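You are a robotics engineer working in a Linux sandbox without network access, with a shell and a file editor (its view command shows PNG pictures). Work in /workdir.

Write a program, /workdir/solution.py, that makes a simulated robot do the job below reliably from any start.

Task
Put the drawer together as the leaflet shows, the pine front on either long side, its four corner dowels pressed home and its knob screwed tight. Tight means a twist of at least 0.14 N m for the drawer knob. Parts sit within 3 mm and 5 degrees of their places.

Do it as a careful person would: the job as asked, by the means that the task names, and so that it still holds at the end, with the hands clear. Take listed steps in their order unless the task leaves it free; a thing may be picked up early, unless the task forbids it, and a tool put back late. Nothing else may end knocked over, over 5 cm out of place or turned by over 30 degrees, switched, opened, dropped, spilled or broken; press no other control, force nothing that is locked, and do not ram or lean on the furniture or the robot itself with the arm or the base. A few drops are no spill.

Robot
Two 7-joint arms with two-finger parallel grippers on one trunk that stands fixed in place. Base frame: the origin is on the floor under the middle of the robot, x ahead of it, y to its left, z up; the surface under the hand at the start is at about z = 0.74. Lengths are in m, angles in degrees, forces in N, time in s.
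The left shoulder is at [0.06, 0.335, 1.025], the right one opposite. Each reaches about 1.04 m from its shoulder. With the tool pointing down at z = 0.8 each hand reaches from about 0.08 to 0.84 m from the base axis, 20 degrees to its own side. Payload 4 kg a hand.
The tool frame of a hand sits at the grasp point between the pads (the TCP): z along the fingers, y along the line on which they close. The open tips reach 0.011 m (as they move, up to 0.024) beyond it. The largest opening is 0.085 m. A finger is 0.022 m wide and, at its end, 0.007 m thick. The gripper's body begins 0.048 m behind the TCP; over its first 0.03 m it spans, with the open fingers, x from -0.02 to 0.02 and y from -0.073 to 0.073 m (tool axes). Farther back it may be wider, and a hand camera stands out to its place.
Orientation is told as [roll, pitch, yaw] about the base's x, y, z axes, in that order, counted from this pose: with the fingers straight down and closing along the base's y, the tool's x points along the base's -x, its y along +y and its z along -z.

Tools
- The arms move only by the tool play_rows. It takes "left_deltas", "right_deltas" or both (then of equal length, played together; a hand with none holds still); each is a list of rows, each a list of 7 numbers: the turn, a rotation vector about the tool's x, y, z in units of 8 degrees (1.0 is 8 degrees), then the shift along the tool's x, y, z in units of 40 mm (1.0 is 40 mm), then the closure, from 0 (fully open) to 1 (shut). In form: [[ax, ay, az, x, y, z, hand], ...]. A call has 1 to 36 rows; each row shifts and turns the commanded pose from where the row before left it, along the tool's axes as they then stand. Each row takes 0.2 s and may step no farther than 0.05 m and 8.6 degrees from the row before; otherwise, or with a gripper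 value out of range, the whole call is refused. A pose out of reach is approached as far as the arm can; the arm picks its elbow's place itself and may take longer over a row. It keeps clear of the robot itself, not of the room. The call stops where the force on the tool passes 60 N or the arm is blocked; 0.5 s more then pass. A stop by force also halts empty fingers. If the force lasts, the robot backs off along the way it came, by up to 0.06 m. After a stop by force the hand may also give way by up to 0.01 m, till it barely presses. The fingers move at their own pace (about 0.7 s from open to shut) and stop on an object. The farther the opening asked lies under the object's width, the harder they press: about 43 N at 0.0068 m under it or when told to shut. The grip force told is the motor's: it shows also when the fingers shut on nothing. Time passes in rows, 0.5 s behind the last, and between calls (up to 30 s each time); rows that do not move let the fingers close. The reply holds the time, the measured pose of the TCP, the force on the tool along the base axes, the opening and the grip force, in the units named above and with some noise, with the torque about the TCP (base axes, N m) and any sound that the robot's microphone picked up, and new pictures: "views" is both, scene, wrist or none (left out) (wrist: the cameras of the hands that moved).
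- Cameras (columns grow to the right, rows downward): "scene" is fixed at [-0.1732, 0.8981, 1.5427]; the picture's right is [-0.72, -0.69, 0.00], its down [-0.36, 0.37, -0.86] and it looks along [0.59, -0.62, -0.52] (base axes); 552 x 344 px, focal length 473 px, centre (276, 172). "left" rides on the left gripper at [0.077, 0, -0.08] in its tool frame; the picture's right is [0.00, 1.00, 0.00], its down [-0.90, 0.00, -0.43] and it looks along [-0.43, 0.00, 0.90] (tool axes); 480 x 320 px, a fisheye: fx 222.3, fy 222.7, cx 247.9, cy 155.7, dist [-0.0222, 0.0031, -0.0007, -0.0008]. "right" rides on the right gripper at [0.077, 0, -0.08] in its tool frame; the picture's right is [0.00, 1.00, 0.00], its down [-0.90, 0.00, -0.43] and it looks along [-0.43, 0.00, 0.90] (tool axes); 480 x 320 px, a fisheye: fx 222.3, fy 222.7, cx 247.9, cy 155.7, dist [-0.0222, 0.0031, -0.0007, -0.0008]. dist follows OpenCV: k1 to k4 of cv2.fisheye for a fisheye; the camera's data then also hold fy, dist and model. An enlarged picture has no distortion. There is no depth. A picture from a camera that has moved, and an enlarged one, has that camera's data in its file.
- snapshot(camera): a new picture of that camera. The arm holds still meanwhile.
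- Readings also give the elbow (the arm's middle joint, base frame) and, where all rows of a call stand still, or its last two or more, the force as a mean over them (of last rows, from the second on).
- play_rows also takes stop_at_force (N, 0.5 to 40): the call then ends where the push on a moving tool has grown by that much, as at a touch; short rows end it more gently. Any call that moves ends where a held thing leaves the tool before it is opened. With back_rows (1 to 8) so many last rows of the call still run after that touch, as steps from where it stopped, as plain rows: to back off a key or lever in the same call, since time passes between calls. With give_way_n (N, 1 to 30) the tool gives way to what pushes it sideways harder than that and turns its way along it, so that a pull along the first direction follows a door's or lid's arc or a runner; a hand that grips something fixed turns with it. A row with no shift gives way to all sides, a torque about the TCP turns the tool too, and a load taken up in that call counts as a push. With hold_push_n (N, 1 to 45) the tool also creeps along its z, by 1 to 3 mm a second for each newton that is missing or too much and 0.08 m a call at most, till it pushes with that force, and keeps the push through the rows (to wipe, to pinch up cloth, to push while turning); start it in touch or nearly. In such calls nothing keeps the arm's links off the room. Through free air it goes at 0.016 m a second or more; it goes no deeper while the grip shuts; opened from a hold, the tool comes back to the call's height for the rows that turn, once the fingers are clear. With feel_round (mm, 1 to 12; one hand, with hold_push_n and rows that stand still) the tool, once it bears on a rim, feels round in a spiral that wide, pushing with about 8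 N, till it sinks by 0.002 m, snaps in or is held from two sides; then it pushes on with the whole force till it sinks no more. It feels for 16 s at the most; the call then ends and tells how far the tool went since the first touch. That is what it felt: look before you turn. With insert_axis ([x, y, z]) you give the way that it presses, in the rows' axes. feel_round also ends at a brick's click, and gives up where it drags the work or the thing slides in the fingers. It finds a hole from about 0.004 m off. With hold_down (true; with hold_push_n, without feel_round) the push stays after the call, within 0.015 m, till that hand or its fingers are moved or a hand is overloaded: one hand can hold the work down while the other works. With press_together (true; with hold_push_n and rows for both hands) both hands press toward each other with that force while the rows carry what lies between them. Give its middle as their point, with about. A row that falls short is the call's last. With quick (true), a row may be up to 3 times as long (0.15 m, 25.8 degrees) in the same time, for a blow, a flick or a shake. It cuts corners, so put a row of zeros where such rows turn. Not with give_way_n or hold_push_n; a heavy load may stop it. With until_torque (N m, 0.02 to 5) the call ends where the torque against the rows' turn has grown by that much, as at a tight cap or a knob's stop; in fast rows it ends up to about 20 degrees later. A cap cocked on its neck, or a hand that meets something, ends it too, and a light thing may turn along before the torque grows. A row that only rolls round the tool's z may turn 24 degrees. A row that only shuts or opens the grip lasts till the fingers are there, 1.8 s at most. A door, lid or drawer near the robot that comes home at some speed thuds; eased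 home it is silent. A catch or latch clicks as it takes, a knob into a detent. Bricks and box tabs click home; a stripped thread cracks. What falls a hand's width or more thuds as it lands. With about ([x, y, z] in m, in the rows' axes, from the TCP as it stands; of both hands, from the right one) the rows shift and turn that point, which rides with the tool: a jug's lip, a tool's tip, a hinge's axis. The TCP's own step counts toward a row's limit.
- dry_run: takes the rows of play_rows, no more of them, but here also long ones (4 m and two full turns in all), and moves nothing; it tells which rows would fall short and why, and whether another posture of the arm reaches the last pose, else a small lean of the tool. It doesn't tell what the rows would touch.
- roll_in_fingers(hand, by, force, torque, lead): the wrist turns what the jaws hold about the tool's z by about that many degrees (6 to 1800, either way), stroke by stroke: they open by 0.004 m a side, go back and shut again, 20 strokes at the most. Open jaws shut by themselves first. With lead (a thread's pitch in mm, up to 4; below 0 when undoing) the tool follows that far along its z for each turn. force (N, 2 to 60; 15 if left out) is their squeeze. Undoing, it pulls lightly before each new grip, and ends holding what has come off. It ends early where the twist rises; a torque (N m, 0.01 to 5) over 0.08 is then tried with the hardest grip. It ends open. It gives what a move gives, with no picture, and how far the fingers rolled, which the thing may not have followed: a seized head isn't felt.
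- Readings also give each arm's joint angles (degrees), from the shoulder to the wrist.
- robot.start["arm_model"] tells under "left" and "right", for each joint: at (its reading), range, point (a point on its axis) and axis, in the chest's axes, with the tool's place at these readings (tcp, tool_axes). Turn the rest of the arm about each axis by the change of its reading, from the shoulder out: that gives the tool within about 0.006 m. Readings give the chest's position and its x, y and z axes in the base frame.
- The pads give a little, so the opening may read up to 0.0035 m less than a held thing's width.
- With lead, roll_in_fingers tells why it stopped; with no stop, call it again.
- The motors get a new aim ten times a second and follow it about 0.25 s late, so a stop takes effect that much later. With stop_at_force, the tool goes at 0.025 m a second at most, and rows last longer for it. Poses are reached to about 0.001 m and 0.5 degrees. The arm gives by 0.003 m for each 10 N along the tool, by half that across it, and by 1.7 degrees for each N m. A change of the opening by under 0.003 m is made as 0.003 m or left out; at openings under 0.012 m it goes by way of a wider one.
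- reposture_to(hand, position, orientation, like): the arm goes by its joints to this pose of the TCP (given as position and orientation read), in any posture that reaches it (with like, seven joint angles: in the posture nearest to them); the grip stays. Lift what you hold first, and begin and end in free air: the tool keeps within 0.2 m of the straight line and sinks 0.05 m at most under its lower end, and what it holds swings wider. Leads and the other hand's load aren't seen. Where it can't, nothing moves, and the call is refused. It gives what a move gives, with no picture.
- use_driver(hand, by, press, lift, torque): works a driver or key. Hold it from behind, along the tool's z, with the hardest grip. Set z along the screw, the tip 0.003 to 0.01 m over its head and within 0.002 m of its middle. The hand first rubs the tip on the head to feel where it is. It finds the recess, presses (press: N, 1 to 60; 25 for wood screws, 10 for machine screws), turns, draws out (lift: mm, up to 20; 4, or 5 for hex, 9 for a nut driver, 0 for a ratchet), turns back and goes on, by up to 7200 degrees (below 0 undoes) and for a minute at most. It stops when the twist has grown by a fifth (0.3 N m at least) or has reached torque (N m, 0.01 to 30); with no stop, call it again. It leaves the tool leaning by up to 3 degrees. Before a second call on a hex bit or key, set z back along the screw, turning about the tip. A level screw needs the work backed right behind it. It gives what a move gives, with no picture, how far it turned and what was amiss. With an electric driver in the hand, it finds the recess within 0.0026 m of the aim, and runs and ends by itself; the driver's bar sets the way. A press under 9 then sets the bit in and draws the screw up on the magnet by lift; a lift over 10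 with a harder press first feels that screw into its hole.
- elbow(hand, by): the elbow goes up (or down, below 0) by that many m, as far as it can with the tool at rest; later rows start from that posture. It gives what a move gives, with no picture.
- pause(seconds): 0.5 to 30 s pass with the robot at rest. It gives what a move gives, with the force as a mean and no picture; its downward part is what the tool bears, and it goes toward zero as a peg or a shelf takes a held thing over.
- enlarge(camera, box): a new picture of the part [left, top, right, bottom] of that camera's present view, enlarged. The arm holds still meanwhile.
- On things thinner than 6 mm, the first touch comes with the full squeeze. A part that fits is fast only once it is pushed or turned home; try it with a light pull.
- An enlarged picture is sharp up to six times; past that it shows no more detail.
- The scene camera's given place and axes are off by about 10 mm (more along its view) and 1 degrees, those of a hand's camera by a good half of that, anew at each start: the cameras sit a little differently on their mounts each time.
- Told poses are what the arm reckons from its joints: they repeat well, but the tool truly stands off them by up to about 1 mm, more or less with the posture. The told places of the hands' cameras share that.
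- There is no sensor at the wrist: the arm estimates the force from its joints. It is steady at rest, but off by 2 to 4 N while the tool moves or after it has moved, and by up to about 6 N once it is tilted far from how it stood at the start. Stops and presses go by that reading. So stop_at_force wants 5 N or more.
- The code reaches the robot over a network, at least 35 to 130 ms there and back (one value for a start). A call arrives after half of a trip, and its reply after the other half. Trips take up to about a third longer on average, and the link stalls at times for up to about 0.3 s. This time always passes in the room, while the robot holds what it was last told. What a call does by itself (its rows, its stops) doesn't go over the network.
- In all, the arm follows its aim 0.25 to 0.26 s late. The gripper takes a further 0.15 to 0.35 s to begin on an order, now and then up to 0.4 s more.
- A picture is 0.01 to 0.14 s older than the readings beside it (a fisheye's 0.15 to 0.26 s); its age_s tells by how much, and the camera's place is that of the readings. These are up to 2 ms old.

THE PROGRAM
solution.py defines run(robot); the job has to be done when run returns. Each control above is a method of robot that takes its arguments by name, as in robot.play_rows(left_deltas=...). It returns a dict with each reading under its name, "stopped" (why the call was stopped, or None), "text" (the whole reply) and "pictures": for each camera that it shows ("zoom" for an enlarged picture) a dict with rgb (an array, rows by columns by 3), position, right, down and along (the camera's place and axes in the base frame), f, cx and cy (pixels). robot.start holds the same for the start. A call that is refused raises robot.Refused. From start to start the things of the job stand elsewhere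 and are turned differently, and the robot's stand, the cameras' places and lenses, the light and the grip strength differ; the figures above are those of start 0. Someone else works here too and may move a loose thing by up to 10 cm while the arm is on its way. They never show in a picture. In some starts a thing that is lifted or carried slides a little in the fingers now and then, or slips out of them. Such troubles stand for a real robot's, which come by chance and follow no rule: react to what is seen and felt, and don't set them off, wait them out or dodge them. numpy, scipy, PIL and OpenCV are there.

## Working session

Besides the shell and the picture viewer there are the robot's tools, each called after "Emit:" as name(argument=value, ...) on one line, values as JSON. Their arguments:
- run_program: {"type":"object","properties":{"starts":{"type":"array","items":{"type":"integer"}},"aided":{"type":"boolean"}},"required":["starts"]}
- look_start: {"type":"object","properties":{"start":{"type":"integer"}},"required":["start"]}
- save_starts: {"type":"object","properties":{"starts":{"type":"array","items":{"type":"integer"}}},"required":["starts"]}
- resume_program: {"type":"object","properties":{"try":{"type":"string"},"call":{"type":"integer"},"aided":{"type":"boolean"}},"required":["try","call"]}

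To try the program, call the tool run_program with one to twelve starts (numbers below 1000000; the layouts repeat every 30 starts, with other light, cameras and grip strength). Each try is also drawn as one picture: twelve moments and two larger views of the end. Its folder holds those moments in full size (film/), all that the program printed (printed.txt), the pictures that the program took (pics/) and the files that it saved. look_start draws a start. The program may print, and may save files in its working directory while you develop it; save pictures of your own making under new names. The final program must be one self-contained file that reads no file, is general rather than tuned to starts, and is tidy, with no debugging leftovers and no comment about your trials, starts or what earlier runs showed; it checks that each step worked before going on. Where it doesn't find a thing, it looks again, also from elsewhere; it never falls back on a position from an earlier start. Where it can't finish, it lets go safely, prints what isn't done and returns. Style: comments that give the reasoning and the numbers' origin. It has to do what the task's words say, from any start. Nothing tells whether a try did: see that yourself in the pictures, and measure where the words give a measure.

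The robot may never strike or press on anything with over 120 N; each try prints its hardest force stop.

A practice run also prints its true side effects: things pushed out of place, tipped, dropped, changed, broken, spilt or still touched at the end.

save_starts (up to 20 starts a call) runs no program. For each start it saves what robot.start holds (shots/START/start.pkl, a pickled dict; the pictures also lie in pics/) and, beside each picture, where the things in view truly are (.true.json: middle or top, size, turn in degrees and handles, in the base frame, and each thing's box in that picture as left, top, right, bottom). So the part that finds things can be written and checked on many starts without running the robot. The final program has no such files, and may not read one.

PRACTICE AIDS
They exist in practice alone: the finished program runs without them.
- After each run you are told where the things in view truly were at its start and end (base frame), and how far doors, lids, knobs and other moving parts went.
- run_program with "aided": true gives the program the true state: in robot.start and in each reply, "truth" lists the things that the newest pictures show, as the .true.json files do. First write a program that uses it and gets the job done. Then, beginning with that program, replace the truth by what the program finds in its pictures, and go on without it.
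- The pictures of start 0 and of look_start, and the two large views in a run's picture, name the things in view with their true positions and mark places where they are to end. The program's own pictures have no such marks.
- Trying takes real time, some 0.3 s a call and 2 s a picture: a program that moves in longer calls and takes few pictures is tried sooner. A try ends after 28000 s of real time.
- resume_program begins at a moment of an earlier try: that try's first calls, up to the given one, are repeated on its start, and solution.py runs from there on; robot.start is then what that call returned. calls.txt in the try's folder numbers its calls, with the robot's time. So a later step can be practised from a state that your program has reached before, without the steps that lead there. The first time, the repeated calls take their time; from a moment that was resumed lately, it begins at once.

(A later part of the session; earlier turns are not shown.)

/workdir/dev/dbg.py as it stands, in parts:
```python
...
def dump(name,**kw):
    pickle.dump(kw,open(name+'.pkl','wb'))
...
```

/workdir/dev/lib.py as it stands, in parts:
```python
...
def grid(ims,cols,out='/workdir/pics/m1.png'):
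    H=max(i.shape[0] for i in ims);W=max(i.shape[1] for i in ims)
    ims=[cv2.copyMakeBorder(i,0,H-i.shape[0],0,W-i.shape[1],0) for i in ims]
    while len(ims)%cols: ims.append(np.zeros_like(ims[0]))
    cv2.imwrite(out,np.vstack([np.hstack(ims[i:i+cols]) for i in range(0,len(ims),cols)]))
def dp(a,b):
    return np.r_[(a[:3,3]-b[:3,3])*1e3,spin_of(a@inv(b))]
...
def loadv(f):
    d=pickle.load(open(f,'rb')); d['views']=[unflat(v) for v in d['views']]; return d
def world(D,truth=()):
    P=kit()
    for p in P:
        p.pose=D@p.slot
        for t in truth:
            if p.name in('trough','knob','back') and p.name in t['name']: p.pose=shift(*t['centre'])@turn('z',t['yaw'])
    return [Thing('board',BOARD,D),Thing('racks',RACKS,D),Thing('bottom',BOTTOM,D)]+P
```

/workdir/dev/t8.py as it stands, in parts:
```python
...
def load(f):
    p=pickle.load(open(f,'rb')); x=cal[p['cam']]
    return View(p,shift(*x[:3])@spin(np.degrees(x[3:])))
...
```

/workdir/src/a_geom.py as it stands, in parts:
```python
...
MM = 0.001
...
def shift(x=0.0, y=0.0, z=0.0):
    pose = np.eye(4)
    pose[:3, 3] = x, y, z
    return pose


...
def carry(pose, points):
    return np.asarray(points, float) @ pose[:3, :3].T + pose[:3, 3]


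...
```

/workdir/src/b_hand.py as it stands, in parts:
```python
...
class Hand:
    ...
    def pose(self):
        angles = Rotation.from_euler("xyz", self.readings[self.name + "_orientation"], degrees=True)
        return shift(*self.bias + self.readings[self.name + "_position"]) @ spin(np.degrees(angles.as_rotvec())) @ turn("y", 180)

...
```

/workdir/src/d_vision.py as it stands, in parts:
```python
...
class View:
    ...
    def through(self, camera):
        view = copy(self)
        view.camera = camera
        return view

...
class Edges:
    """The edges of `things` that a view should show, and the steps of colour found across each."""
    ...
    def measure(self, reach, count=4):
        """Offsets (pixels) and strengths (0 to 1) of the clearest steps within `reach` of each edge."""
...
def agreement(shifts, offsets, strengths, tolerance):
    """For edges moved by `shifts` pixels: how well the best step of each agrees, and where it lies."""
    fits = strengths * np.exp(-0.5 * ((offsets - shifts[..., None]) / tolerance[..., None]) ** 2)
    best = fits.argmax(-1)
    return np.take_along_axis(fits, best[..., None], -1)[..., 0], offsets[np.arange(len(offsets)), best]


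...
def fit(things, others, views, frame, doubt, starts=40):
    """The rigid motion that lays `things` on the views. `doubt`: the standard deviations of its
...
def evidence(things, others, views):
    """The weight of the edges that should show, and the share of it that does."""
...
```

View /workdir/pics/m1.png

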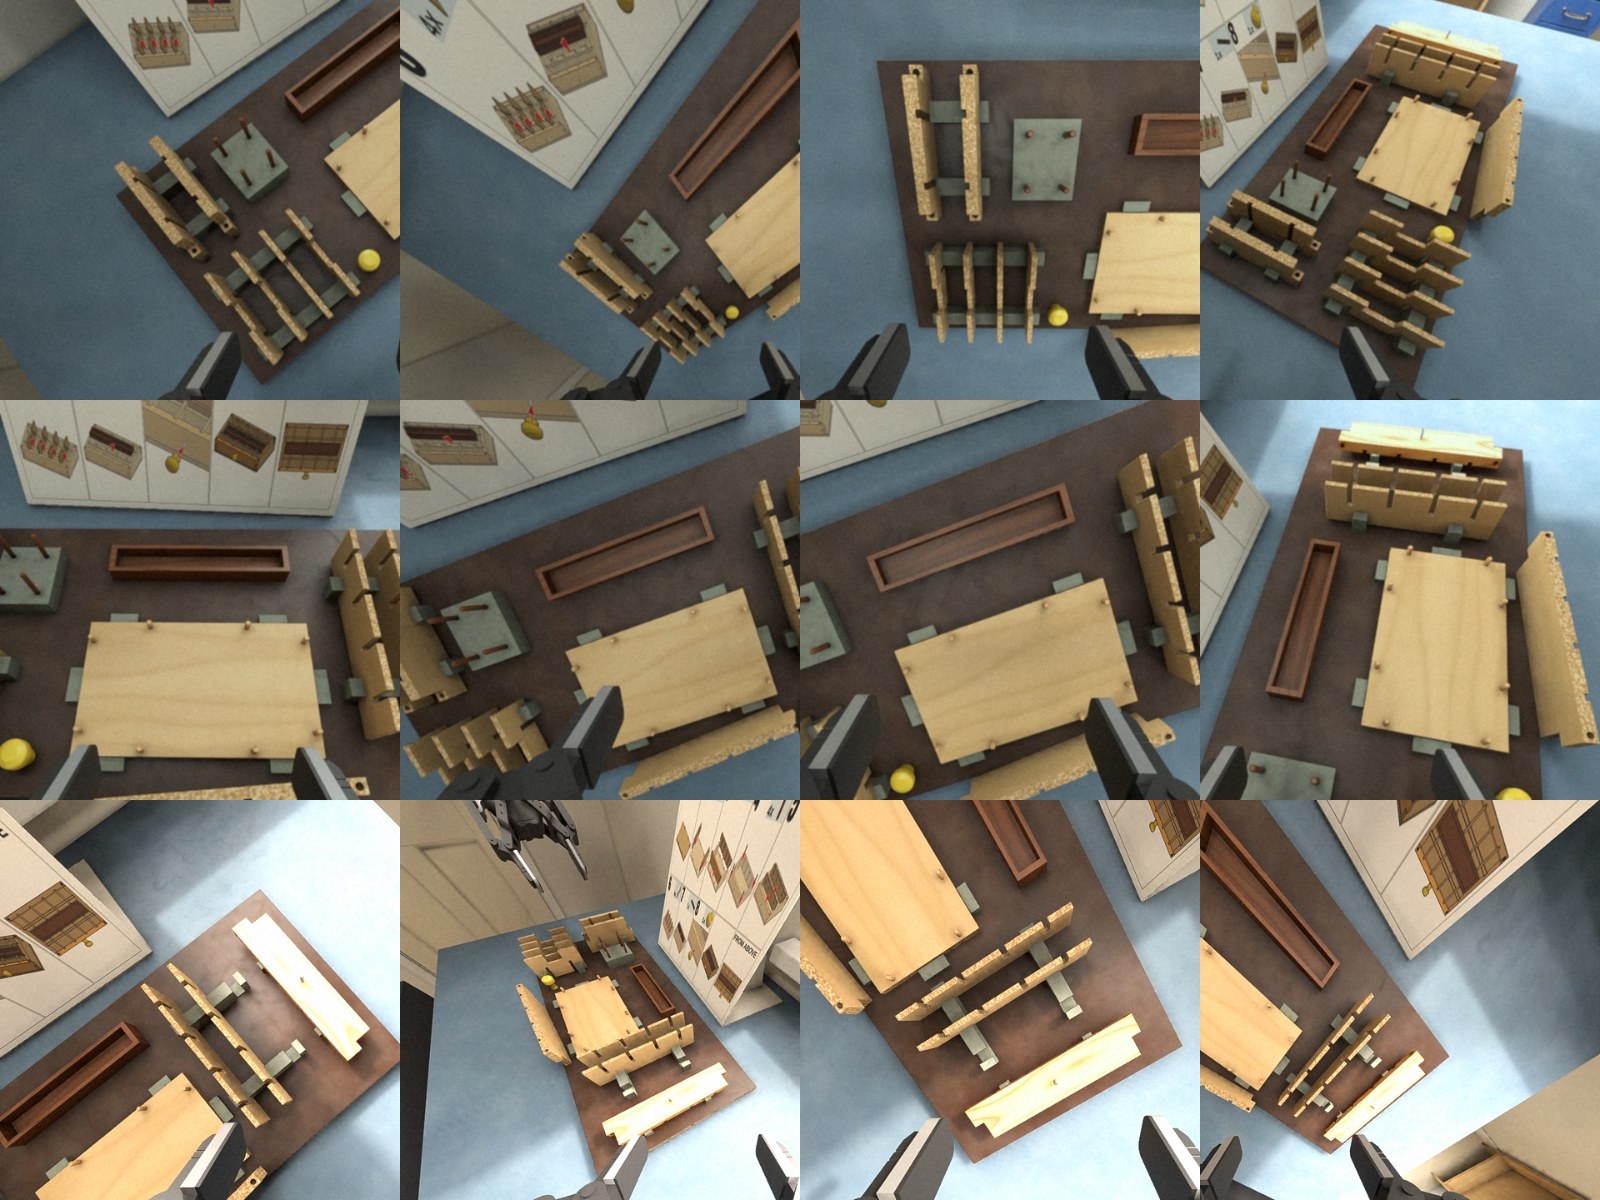

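```bash
cd /workdir && grep -n "feel_round\|hold_push\|snap" -r dev/*.py runs/01[0-9]_start1/solution.py runs/02[0-3]_start1/solution.py | cut -c1-260 | awk -F: '!s[$3$4]++' | head -20; tail -22 runs/013_start1/solution.py | cut -c1-220; grep -h "feel\|felt\|sank" -r runs/0*/printed.txt runs/0*/log.txt | cut -c1-330 | awk '!s[substr($0,1,60)]++' | head
```

```text
dev/base.py:35:    def snap(s, cam, name):
dev/base.py:36:        rep = s.upd(s.r.snapshot(camera=cam)); pic = rep['pictures'][cam]; pic['rd'] = {k: v for k, v in s.last.items() if k != 'pictures'}; pic['cam'] = cam; s.save(name, pic); return pic
dev/base2.py:47:        s.aim=s.pose if rep['stopped'] or 'hold_push_n' in kw or 'give_way_n' in kw else poses[-1]
dev/base2.py:56:        rep=s.call('enlarge',camera=s.h,box=box) if box else s.call('snapshot',camera=s.h)
dev/base2.py:60:    u,v=project(robot.start['pictures']['scene'],P)[0] if 'scene' in robot.start.get('pictures',{}) else project(robot.snapshot(camera='scene')['pictures']['scene'],P)[0]
dev/base2.py:81:        r=A.go(A.aim,A.aim,hold_push_n=push,feel_round=feel); A.log(tag+' feel',r); print('   rest',A.err(G))
dev/base2.py:83:        r=A.go(*[A.aim]*8,hold_push_n=push); A.log(tag+' push',r); print('   rest',A.err(G))
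dev/base2.py:87:    rep=A.call('snapshot',camera='scene')
dev/base2.py:96:        r=A.go(A.aim,A.aim,hold_push_n=push,feel_round=feel,insert_axis=ax); A.log(tag+' feel',r); print('   rest',A.err(G))
dev/base2.py:104:    pic=A.call('snapshot',camera=A.h)['pictures'][A.h]; u,v=project(pic,P)[0]; u=np.clip(u,half,480-half); v=np.clip(v,half,320-half)
dev/base2.py:113:        if 'snap' in r['text'] or r['stopped']: break
dev/e1.py:16:        r=L.go(*[L.aim]*20,hold_push_n=F); L.log(f'press{F}',r); truth(L,'T',['dowel','front'])
dev/e4.py:5:        rep=A.call('snapshot',camera=cam or A.name); return rep.get('truth',[])
dev/mock.py:24:        return dict(s.r,stopped=stopped,text='heard: snap',pictures=pictures)
dev/mock.py:72:    def snapshot(s,camera):
runs/011_start1/solution.py:113:            r=L.go(L.aim,L.aim,hold_push_n=12,feel_round=3,insert_axis=ax); L.log(tag+' feel',r); print('   rest',L.err(G))
runs/013_start1/solution.py:110:            r=L.go(*[L.aim]*14,hold_push_n=F); L.log(f'press{i} {F}',r)
runs/013_start1/solution.py:111:            if 'snap' in r['text']: break
runs/014_start1/solution.py:102:    pic=A.call('snapshot',camera=A.h)['pictures'][A.h]; u,v=project(pic,P)[0]
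runs/016_start1/solution.py:133:            r=R.go(R.aim,R.aim,hold_push_n=15,feel_round=3,insert_axis=[float(v) for v in G[:3,:3].T@[0,0,-1]]); R.log(' feel',r); print('   rest',R.err(G))
    r=A.jaws(w)
    A.go(up(.03)@A.aim,up(.08)@A.aim,step=0.015); A.pic(tag+'_d',[108,30,388,310])
def run(robot):
    last=dict(robot.start); L=Arm(robot,'left',last); R=Arm(robot,'right',last)
    X,Y,Z=.615,.06,.764
    print(L.pose,R.pose)
    for i,(dx,dy,t) in enumerate(((-.064,.109,0),(.064,.109,0),(-.064,-.109,0),(.064,-.109,8))):
        P=down([X+dx,Y+dy,.812+.0235],-180,t)
        if t: P=T([-.0235*0,0,0])@P
        L.go(up(.03)@P,width=0); settle(L,up(.006)@P)
        for F in (33,37,41,45):
            r=L.go(*[L.aim]*14,hold_push_n=F); L.log(f'press{i} {F}',r)
            if 'snap' in r['text']: break
        L.go(up(.03)@P); truth(L,'T',['dowel'])
    L.go(down([.45,.40,.95],-180,0))
    for i,(y,dx) in enumerate(((-.10,.03),(-.138,-.03))):
        R.go(down([.6,-.15,.95],-180,20))
        pick(R,down([.67,y,.802],-180,20),.022,f'long{i}')
        R.go(down([.62,-.05,.93],-135,20))
        place2(R,down([X+dx,Y,.808],-90,20),.048,.022,f'long{i}',push=20)
        truth(R,'T',['long'])
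        R.go(down([.62,-.05,.95],-135,20))
side0 feel t 31.6 p [615.1 -49.3 809.8] [-0.1, -0.1, -180.0] F [1.2 1.6 3.3] M [-0.13, 0.16, 0.13] w 12.0 gf 46.0 the left tool went since the first touch: [0.0, -0.0002, -0.0084] | stopped in row 2 (left hand): it sank and bears again, or is held from two sides; the commanded pose is now the measured one
back feel t 96.3 p [674.9  62.5 819.9] [0.6, 0.4, -94.6] F [ 2.3  0.8 -0.8] M [-0.4, 0.16, 0.13] w 12.0 gf 46.1 the right tool went since the first touch: [-0.0015, 0.0062, -0.026] | stopped in row 2 (right hand): it sank and bears again, or is held from two sides; the commanded pose is now the measured one
front feel t 153.4 p [550.2  61.  818.1] [0.2, 4.1, 89.9] F [1.9 0.2 1.6] M [0.04, 0.37, -0.01] w 12.0 gf 46.0 the left tool went since the first touch: [-0.0007, 0.0046, -0.014] | stopped in row 2 (left hand): it sank and bears again, or is held from two sides; the commanded pose is now the measured one
long1 feel t 507.8 p [584.6  55.1 782.2] [0.0, 21.7, -90.4] F [-1.9 -1.9 11.1] M [0.04, 0.3, -0.04] w 0.0 gf 37.1 the right tool went since the first touch: [-0.0012, -0.0047, -0.0504] | stops so far: 2
 feel t 604.0 p [615.6  86.  797.9] [-0.5, 14.9, -179.1] F [-2.   2.5  7.4] M [-0.13, -0.09, -0.14] w 6.1 gf 44.5 the left tool went since the first touch: [0.0005, 0.0005, -0.0003]
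```

```bash
cd /workdir && cat > dev/t14.py <<'E'
exec(open('/workdir/dev/lib.py').read())
ims=[]
for n in (0,3,6,13,15,21):
    s=pickle.load(open(f'/workdir/shots/{n}/start.pkl','rb')); p=s['pictures']['scene']
    xs,ys=np.arange(1.2,0,-.003),np.arange(.8,-.8,-.003)
    P=np.stack(np.meshgrid(xs,ys,[.74],indexing='ij'),-1)[:,:,0]-p['position']
    L=P@np.c_[p['right'],p['down'],p['along']]; uv=(L[...,:2]/L[...,2:]*p['f']+[p['cx'],p['cy']]).astype(np.float32)
    im=cv2.remap(p['rgb'][:,:,::-1].copy(),uv,None,cv2.INTER_LINEAR)
    for x in (.2,.3,.4,.5): cv2.line(im,(0,int((1.2-x)/.003)),(60,int((1.2-x)/.003)),(0,255,0)); cv2.line(im,(470,int((1.2-x)/.003)),(530,int((1.2-x)/.003)),(0,255,0))
    ims.append(im)
grid(ims,3)
E
python3 dev/t14.py
```

```text
(no output)
```

View /workdir/pics/m1.png

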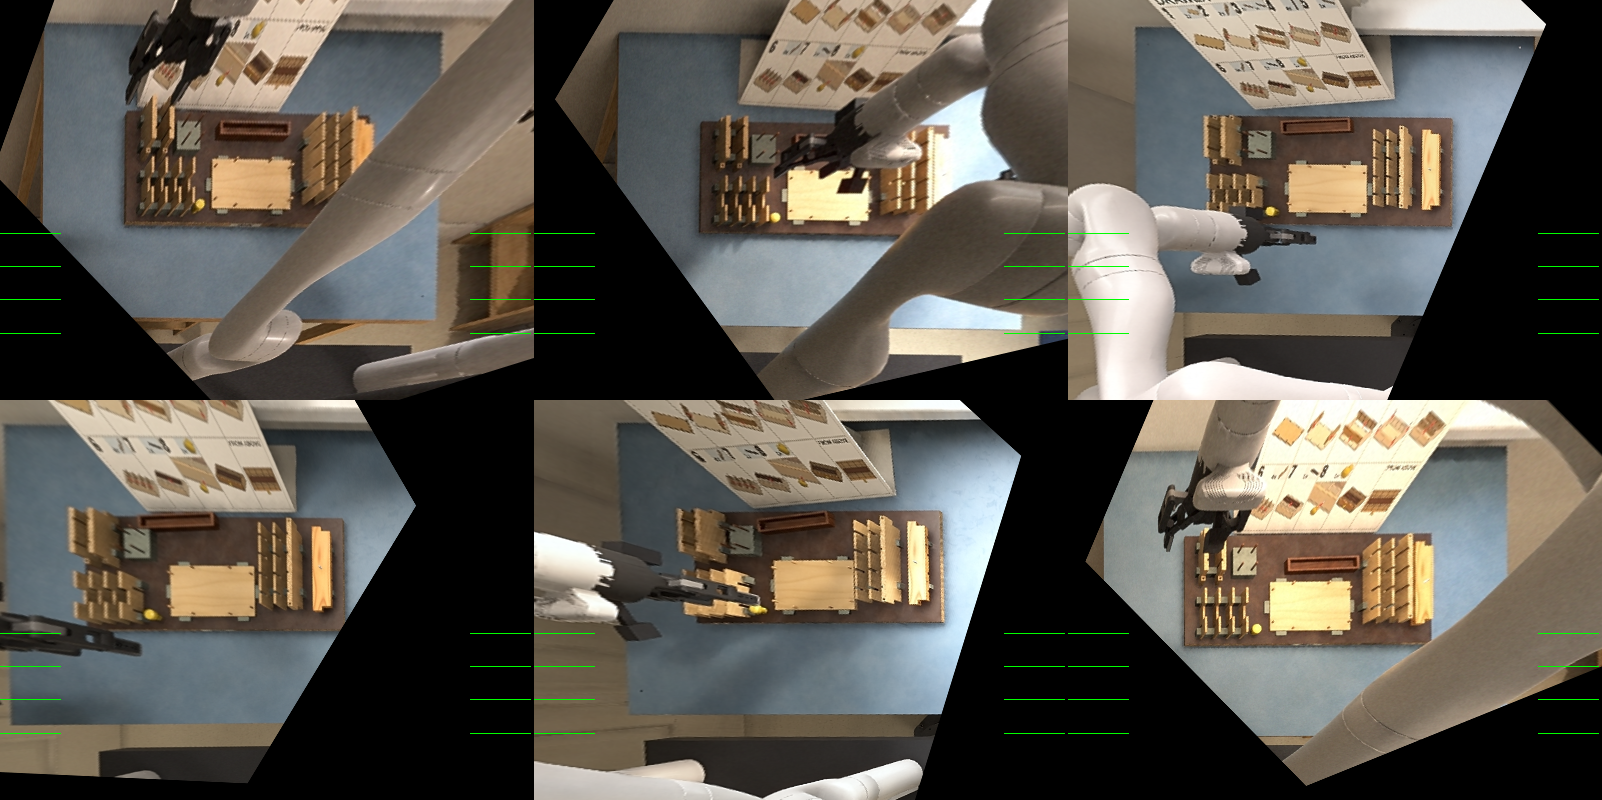

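```bash
cd /workdir && cat > dev/t15.py <<'E'
exec(open('/workdir/dev/lib.py').read())
TR={27:[dict(name='trough',centre=(.765,.01,.764),yaw=-90),dict(name='knob',centre=(.545,.17,.767),yaw=0),dict(name='back',centre=(.512,-.001,.779),yaw=95)],16:[dict(name='trough',centre=(.787,.069,.764),yaw=96),dict(name='knob',centre=(.582,.272,.767),yaw=0)]}
data=[]
for s in TR:
    for n in range(3):
        d=loadv(f'/workdir/runs/027_start{s}/sv{n}.pkl'); D=d['D']; D=shift(round(D[0,3]/.005)*.005,round(D[1,3]/.01)*.01,.764); W=world(D,TR[s])
        for v in d['views']:
            A=[t for t in W[2:] if isinstance(t.shape,Blocks)]
            M=fit(A,[t for t in W if t not in A],[v],v.camera,[1.5,1.5,1.5,.25,.25,.25],20); v=v.through(inv(M)@v.camera)
            print(s,n,v.name,dp(inv(M)@M@M@v.camera,v.camera),np.round(evidence(A,[t for t in W if t not in A],[v]),2))
            data.append((v,W))
pickle.dump([(dict(picture=v.picture,camera=v.camera,tool=v.tool,name=v.name,hands=[(h.pose,h.shape.width) for h in v.hands],truth=[]),[t.pose for t in W]) for v,W in data],open('/workdir/dev/reg.pkl','wb'))
for k in (0,1,-2):
    sh=data[0][1][k].shape; E=[]
    for v,W in data:
        e=Edges(v,[W[k]],[t for t in W if t is not W[k]]); 
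        if len(e.weight): E.append((carry(inv(W[k].pose),e.points),e.gain@W[k].pose[:3,:3],e.weight,e.measure(np.full(len(e.weight),14.))))
    P,G,Wt,M=np.vstack([e[0] for e in E]),np.vstack([e[1] for e in E]),np.concatenate([e[2] for e in E]),np.concatenate([e[3] for e in E],1)
    for a,b in sh.lines:
        ax=abs(b-a).argmax(); o=[i for i in range(3) if i!=ax]; m=(abs(P-a)[:,o].max(1)<1e-5)&(P[:,ax]>min(a[ax],b[ax]))&(P[:,ax]<max(a[ax],b[ax]))
        if Wt[m].sum()<14: continue
        g=np.mgrid[-10:10.1:.5,-10:10.1:.5].reshape(2,-1).T*MM
        sc=agreement(g@G[m][:,o].T,M[0][m],M[1][m],np.ones(m.sum()))[0]@Wt[m]/Wt[m].sum()
        z=sc[len(sc)//2]
        if sc.max()>z+.15: print(k,a*1e3,b*1e3,'xyz'[o[0]]+'xyz'[o[1]],g[sc.argmax()]*1e3,round(z,2),round(sc.max(),2),round(Wt[m].sum()))
E
python3 dev/t15.py
```

```text
27 0 left [-0.45  0.61  0.23 -0.08 -0.03  0.04] [459.02   0.81]
27 0 left [ 0.75  0.46  0.4  -0.1   0.11  0.11] [469.37   0.84]
27 0 left [ 0.01  0.49  0.59 -0.06 -0.04  0.08] [448.32   0.8 ]
27 0 left [-0.01  0.99 -0.13 -0.16  0.05  0.02] [877.58   0.76]
27 1 left [ 0.08  0.67  0.06 -0.11  0.03 -0.06] [343.37   0.87]
27 1 left [-0.2   0.56  0.43 -0.07 -0.01  0.01] [496.38   0.85]
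27 1 left [-0.1   0.97  0.3  -0.17 -0.    0.08] [406.57   0.85]
27 1 left [ 0.25  1.09  0.15 -0.15  0.15  0.  ] [644.61   0.78]
27 2 right [-0.38 -0.05  1.11 -0.06  0.03  0.08] [462.93   0.85]
27 2 right [ 0.22 -1.25  0.88  0.04  0.05  0.09] [532.83   0.83]
27 2 right [ 0.31 -0.33  1.01  0.07  0.1   0.06] [441.8    0.87]
27 2 right [ 0.73 -0.13  0.79  0.04  0.21  0.  ] [444.39   0.91]
16 0 left [ 0.19 -0.39  0.23 -0.04  0.   -0.14] [438.32   0.85]
16 0 left [ 0.69 -0.93 -0.08  0.06 -0.   -0.09] [356.83   0.85]
16 0 left [ 0.51 -0.4   0.1  -0.03 -0.09 -0.11] [407.37   0.82]
16 0 left [ 0.15 -0.75  0.02 -0.05 -0.08 -0.11] [646.98   0.8 ]
16 1 left [ 0.61  0.09 -0.01 -0.05 -0.07 -0.19] [384.99   0.88]
16 1 left [ 0.52 -0.87  0.5  -0.02 -0.05 -0.06] [622.21   0.88]
16 1 left [ 0.43  0.24 -0.08 -0.16  0.   -0.08] [417.91   0.89]
16 1 left [ 0.24 -0.22 -0.02 -0.1  -0.1  -0.08] [475.85   0.83]
16 2 right [-1.72 -1.01  0.01  0.04 -0.33 -0.13] [503.91   0.83]
16 2 right [ 0.71 -0.18  0.02  0.07  0.03 -0.09] [497.98   0.91]
16 2 right [ 0.02 -0.86  0.9   0.1  -0.16 -0.15] [479.71   0.88]
16 2 right [-0.77 -0.66  0.55  0.03 -0.23 -0.2 ] [484.02   0.92]
0 [-105.  360.  -24.] [215. 360. -24.] yz [ 3.5 -1.5] 0.3 0.72 57
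1 [ -14.  -201.7    9. ] [   4.  -201.7    9. ] yz [ 6.5 -8.5] 0.55 0.74 17
1 [ 106.  -201.7    9. ] [ 124.  -201.7    9. ] yz [ 6.5 -8.5] 0.56 0.82 16
1 [ -14. -146.    9.] [   4. -146.    9.] yz [ 2.  -0.5] 0.16 0.94 25
1 [ 106. -146.    9.] [ 124. -146.    9.] yz [ 2.  -0.5] 0.18 0.94 25
1 [-18. 128.  -3.] [ 18. 128.  -3.] yz [1.5 0. ] 0.4 0.96 62
1 [ 85. 228.   6.] [165. 228.   6.] yz [-2.   3.5] 0.35 0.95 89
1 [ 91.  260.3   9. ] [109.  260.3   9. ] yz [-9.5  0. ] 0.57 0.94 15
1 [161.  260.3   9. ] [179.  260.3   9. ] yz [-9.5  0. ] 0.48 0.93 16
1 [  6.  273.3   9. ] [ 24.  273.3   9. ] yz [10. 10.] 0.48 0.73 15
1 [  6. 329.   9.] [ 24. 329.   9.] yz [ 2.  -0.5] 0.24 0.95 14
1 [ -14. -146.   -9.] [   4. -146.   -9.] yz [-2.5 -9. ] 0.34 0.54 29
1 [ 71. -66.  -9.] [ 83. -66.  -9.] yz [0. 6.] 0.54 0.95 19
1 [71. 96. -9.] [83. 96. -9.] yz [0. 6.] 0.56 0.97 15
1 [-18. 128.  -9.] [ 18. 128.  -9.] yz [1.5 5.5] 0.66 0.97 38
1 [ -18. -128.   -3.] [  18. -128.   -3.] yz [-1.5  0. ] 0.38 0.98 65
1 [-18. 116.  -3.] [ 18. 116.  -3.] yz [-1.5  2.5] 0.7 0.96 46
1 [ 85. 158.   6.] [165. 158.   6.] yz [2. 3.] 0.33 0.95 122
1 [-84. 187.   9.] [-66. 187.   9.] yz [-2.  0.] 0.17 0.93 15
1 [  6. 187.   9.] [ 24. 187.   9.] yz [-2.  0.] 0.15 0.89 21
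1 [  6.  204.7   9. ] [ 24.  204.7   9. ] yz [-5.5 -8. ] 0.46 0.84 16
1 [ -18. -128.   -9.] [  18. -128.   -9.] yz [-1.5  6. ] 0.51 0.98 35
1 [71. 66. -9.] [83. 66. -9.] yz [0. 6.] 0.45 0.95 18
1 [ 85. 158.  -9.] [165. 158.  -9.] yz [ 3.  -0.5] 0.31 0.5 85
1 [-71. -96.  -3.] [-71. -66.  -3.] xz [1.  2.5] 0.73 0.96 15
1 [165. 158.   6.] [165. 228.   6.] xz [-1.   3.5] 0.68 0.95 103
1 [ 71. -96.  -3.] [ 71. -66.  -3.] xz [-1.5  0. ] 0.51 0.95 40
1 [71. 66. -3.] [71. 96. -3.] xz [-1.5  2. ] 0.52 0.94 44
1 [ 85. 158.   6.] [ 85. 228.   6.] xz [1.  2.5] 0.59 0.96 97
1 [-66. 187.  -9.] [-66. 329.  -9.] xz [-5. 10.] 0.49 0.65 49
1 [ 18. 116.  -9.] [ 18. 128.  -9.] xz [0.  5.5] 0.48 0.93 18
1 [  6. 187.  -9.] [  6. 329.  -9.] xz [ 2.5 10. ] 0.1 0.9 24
1 [ 71. -96.  -9.] [ 71. -66.  -9.] xz [-1.5  6. ] 0.45 0.95 28
1 [71. 66. -9.] [71. 96. -9.] xz [-1.5  6. ] 0.41 0.95 20
1 [ 85. 158.  -9.] [ 85. 228.  -9.] xz [ 3. -4.] 0.42 0.67 69
1 [ 106. -256.   -9.] [ 106. -146.   -9.] xz [ 1.5 -1. ] 0.48 0.64 67
1 [ 124. -146.   -9.] [ 124. -146.    9.] xy [0.5 1. ] 0.55 0.75 21
1 [165. 158.  -9.] [165. 158.   6.] xy [-0.5  3. ] 0.29 0.59 16
1 [ -14. -146.   -9.] [ -14. -146.    9.] xy [0.  1.5] 0.7 0.85 20
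1 [ 85. 158.  -9.] [ 85. 158.   6.] xy [0.5 2.5] 0.41 0.64 16
1 [ 106.  -156.3   -6. ] [ 106.  -156.3    9. ] xy [ 1. -1.] 0.67 0.83 14
-2 [-96.5 -13.5   9. ] [-96.5  13.5   9. ] xz [1.5 0. ] 0.39 0.94 32
-2 [ 96.5 -13.5   9. ] [96.5 13.5  9. ] xz [-1.5  0. ] 0.4 0.95 30
```

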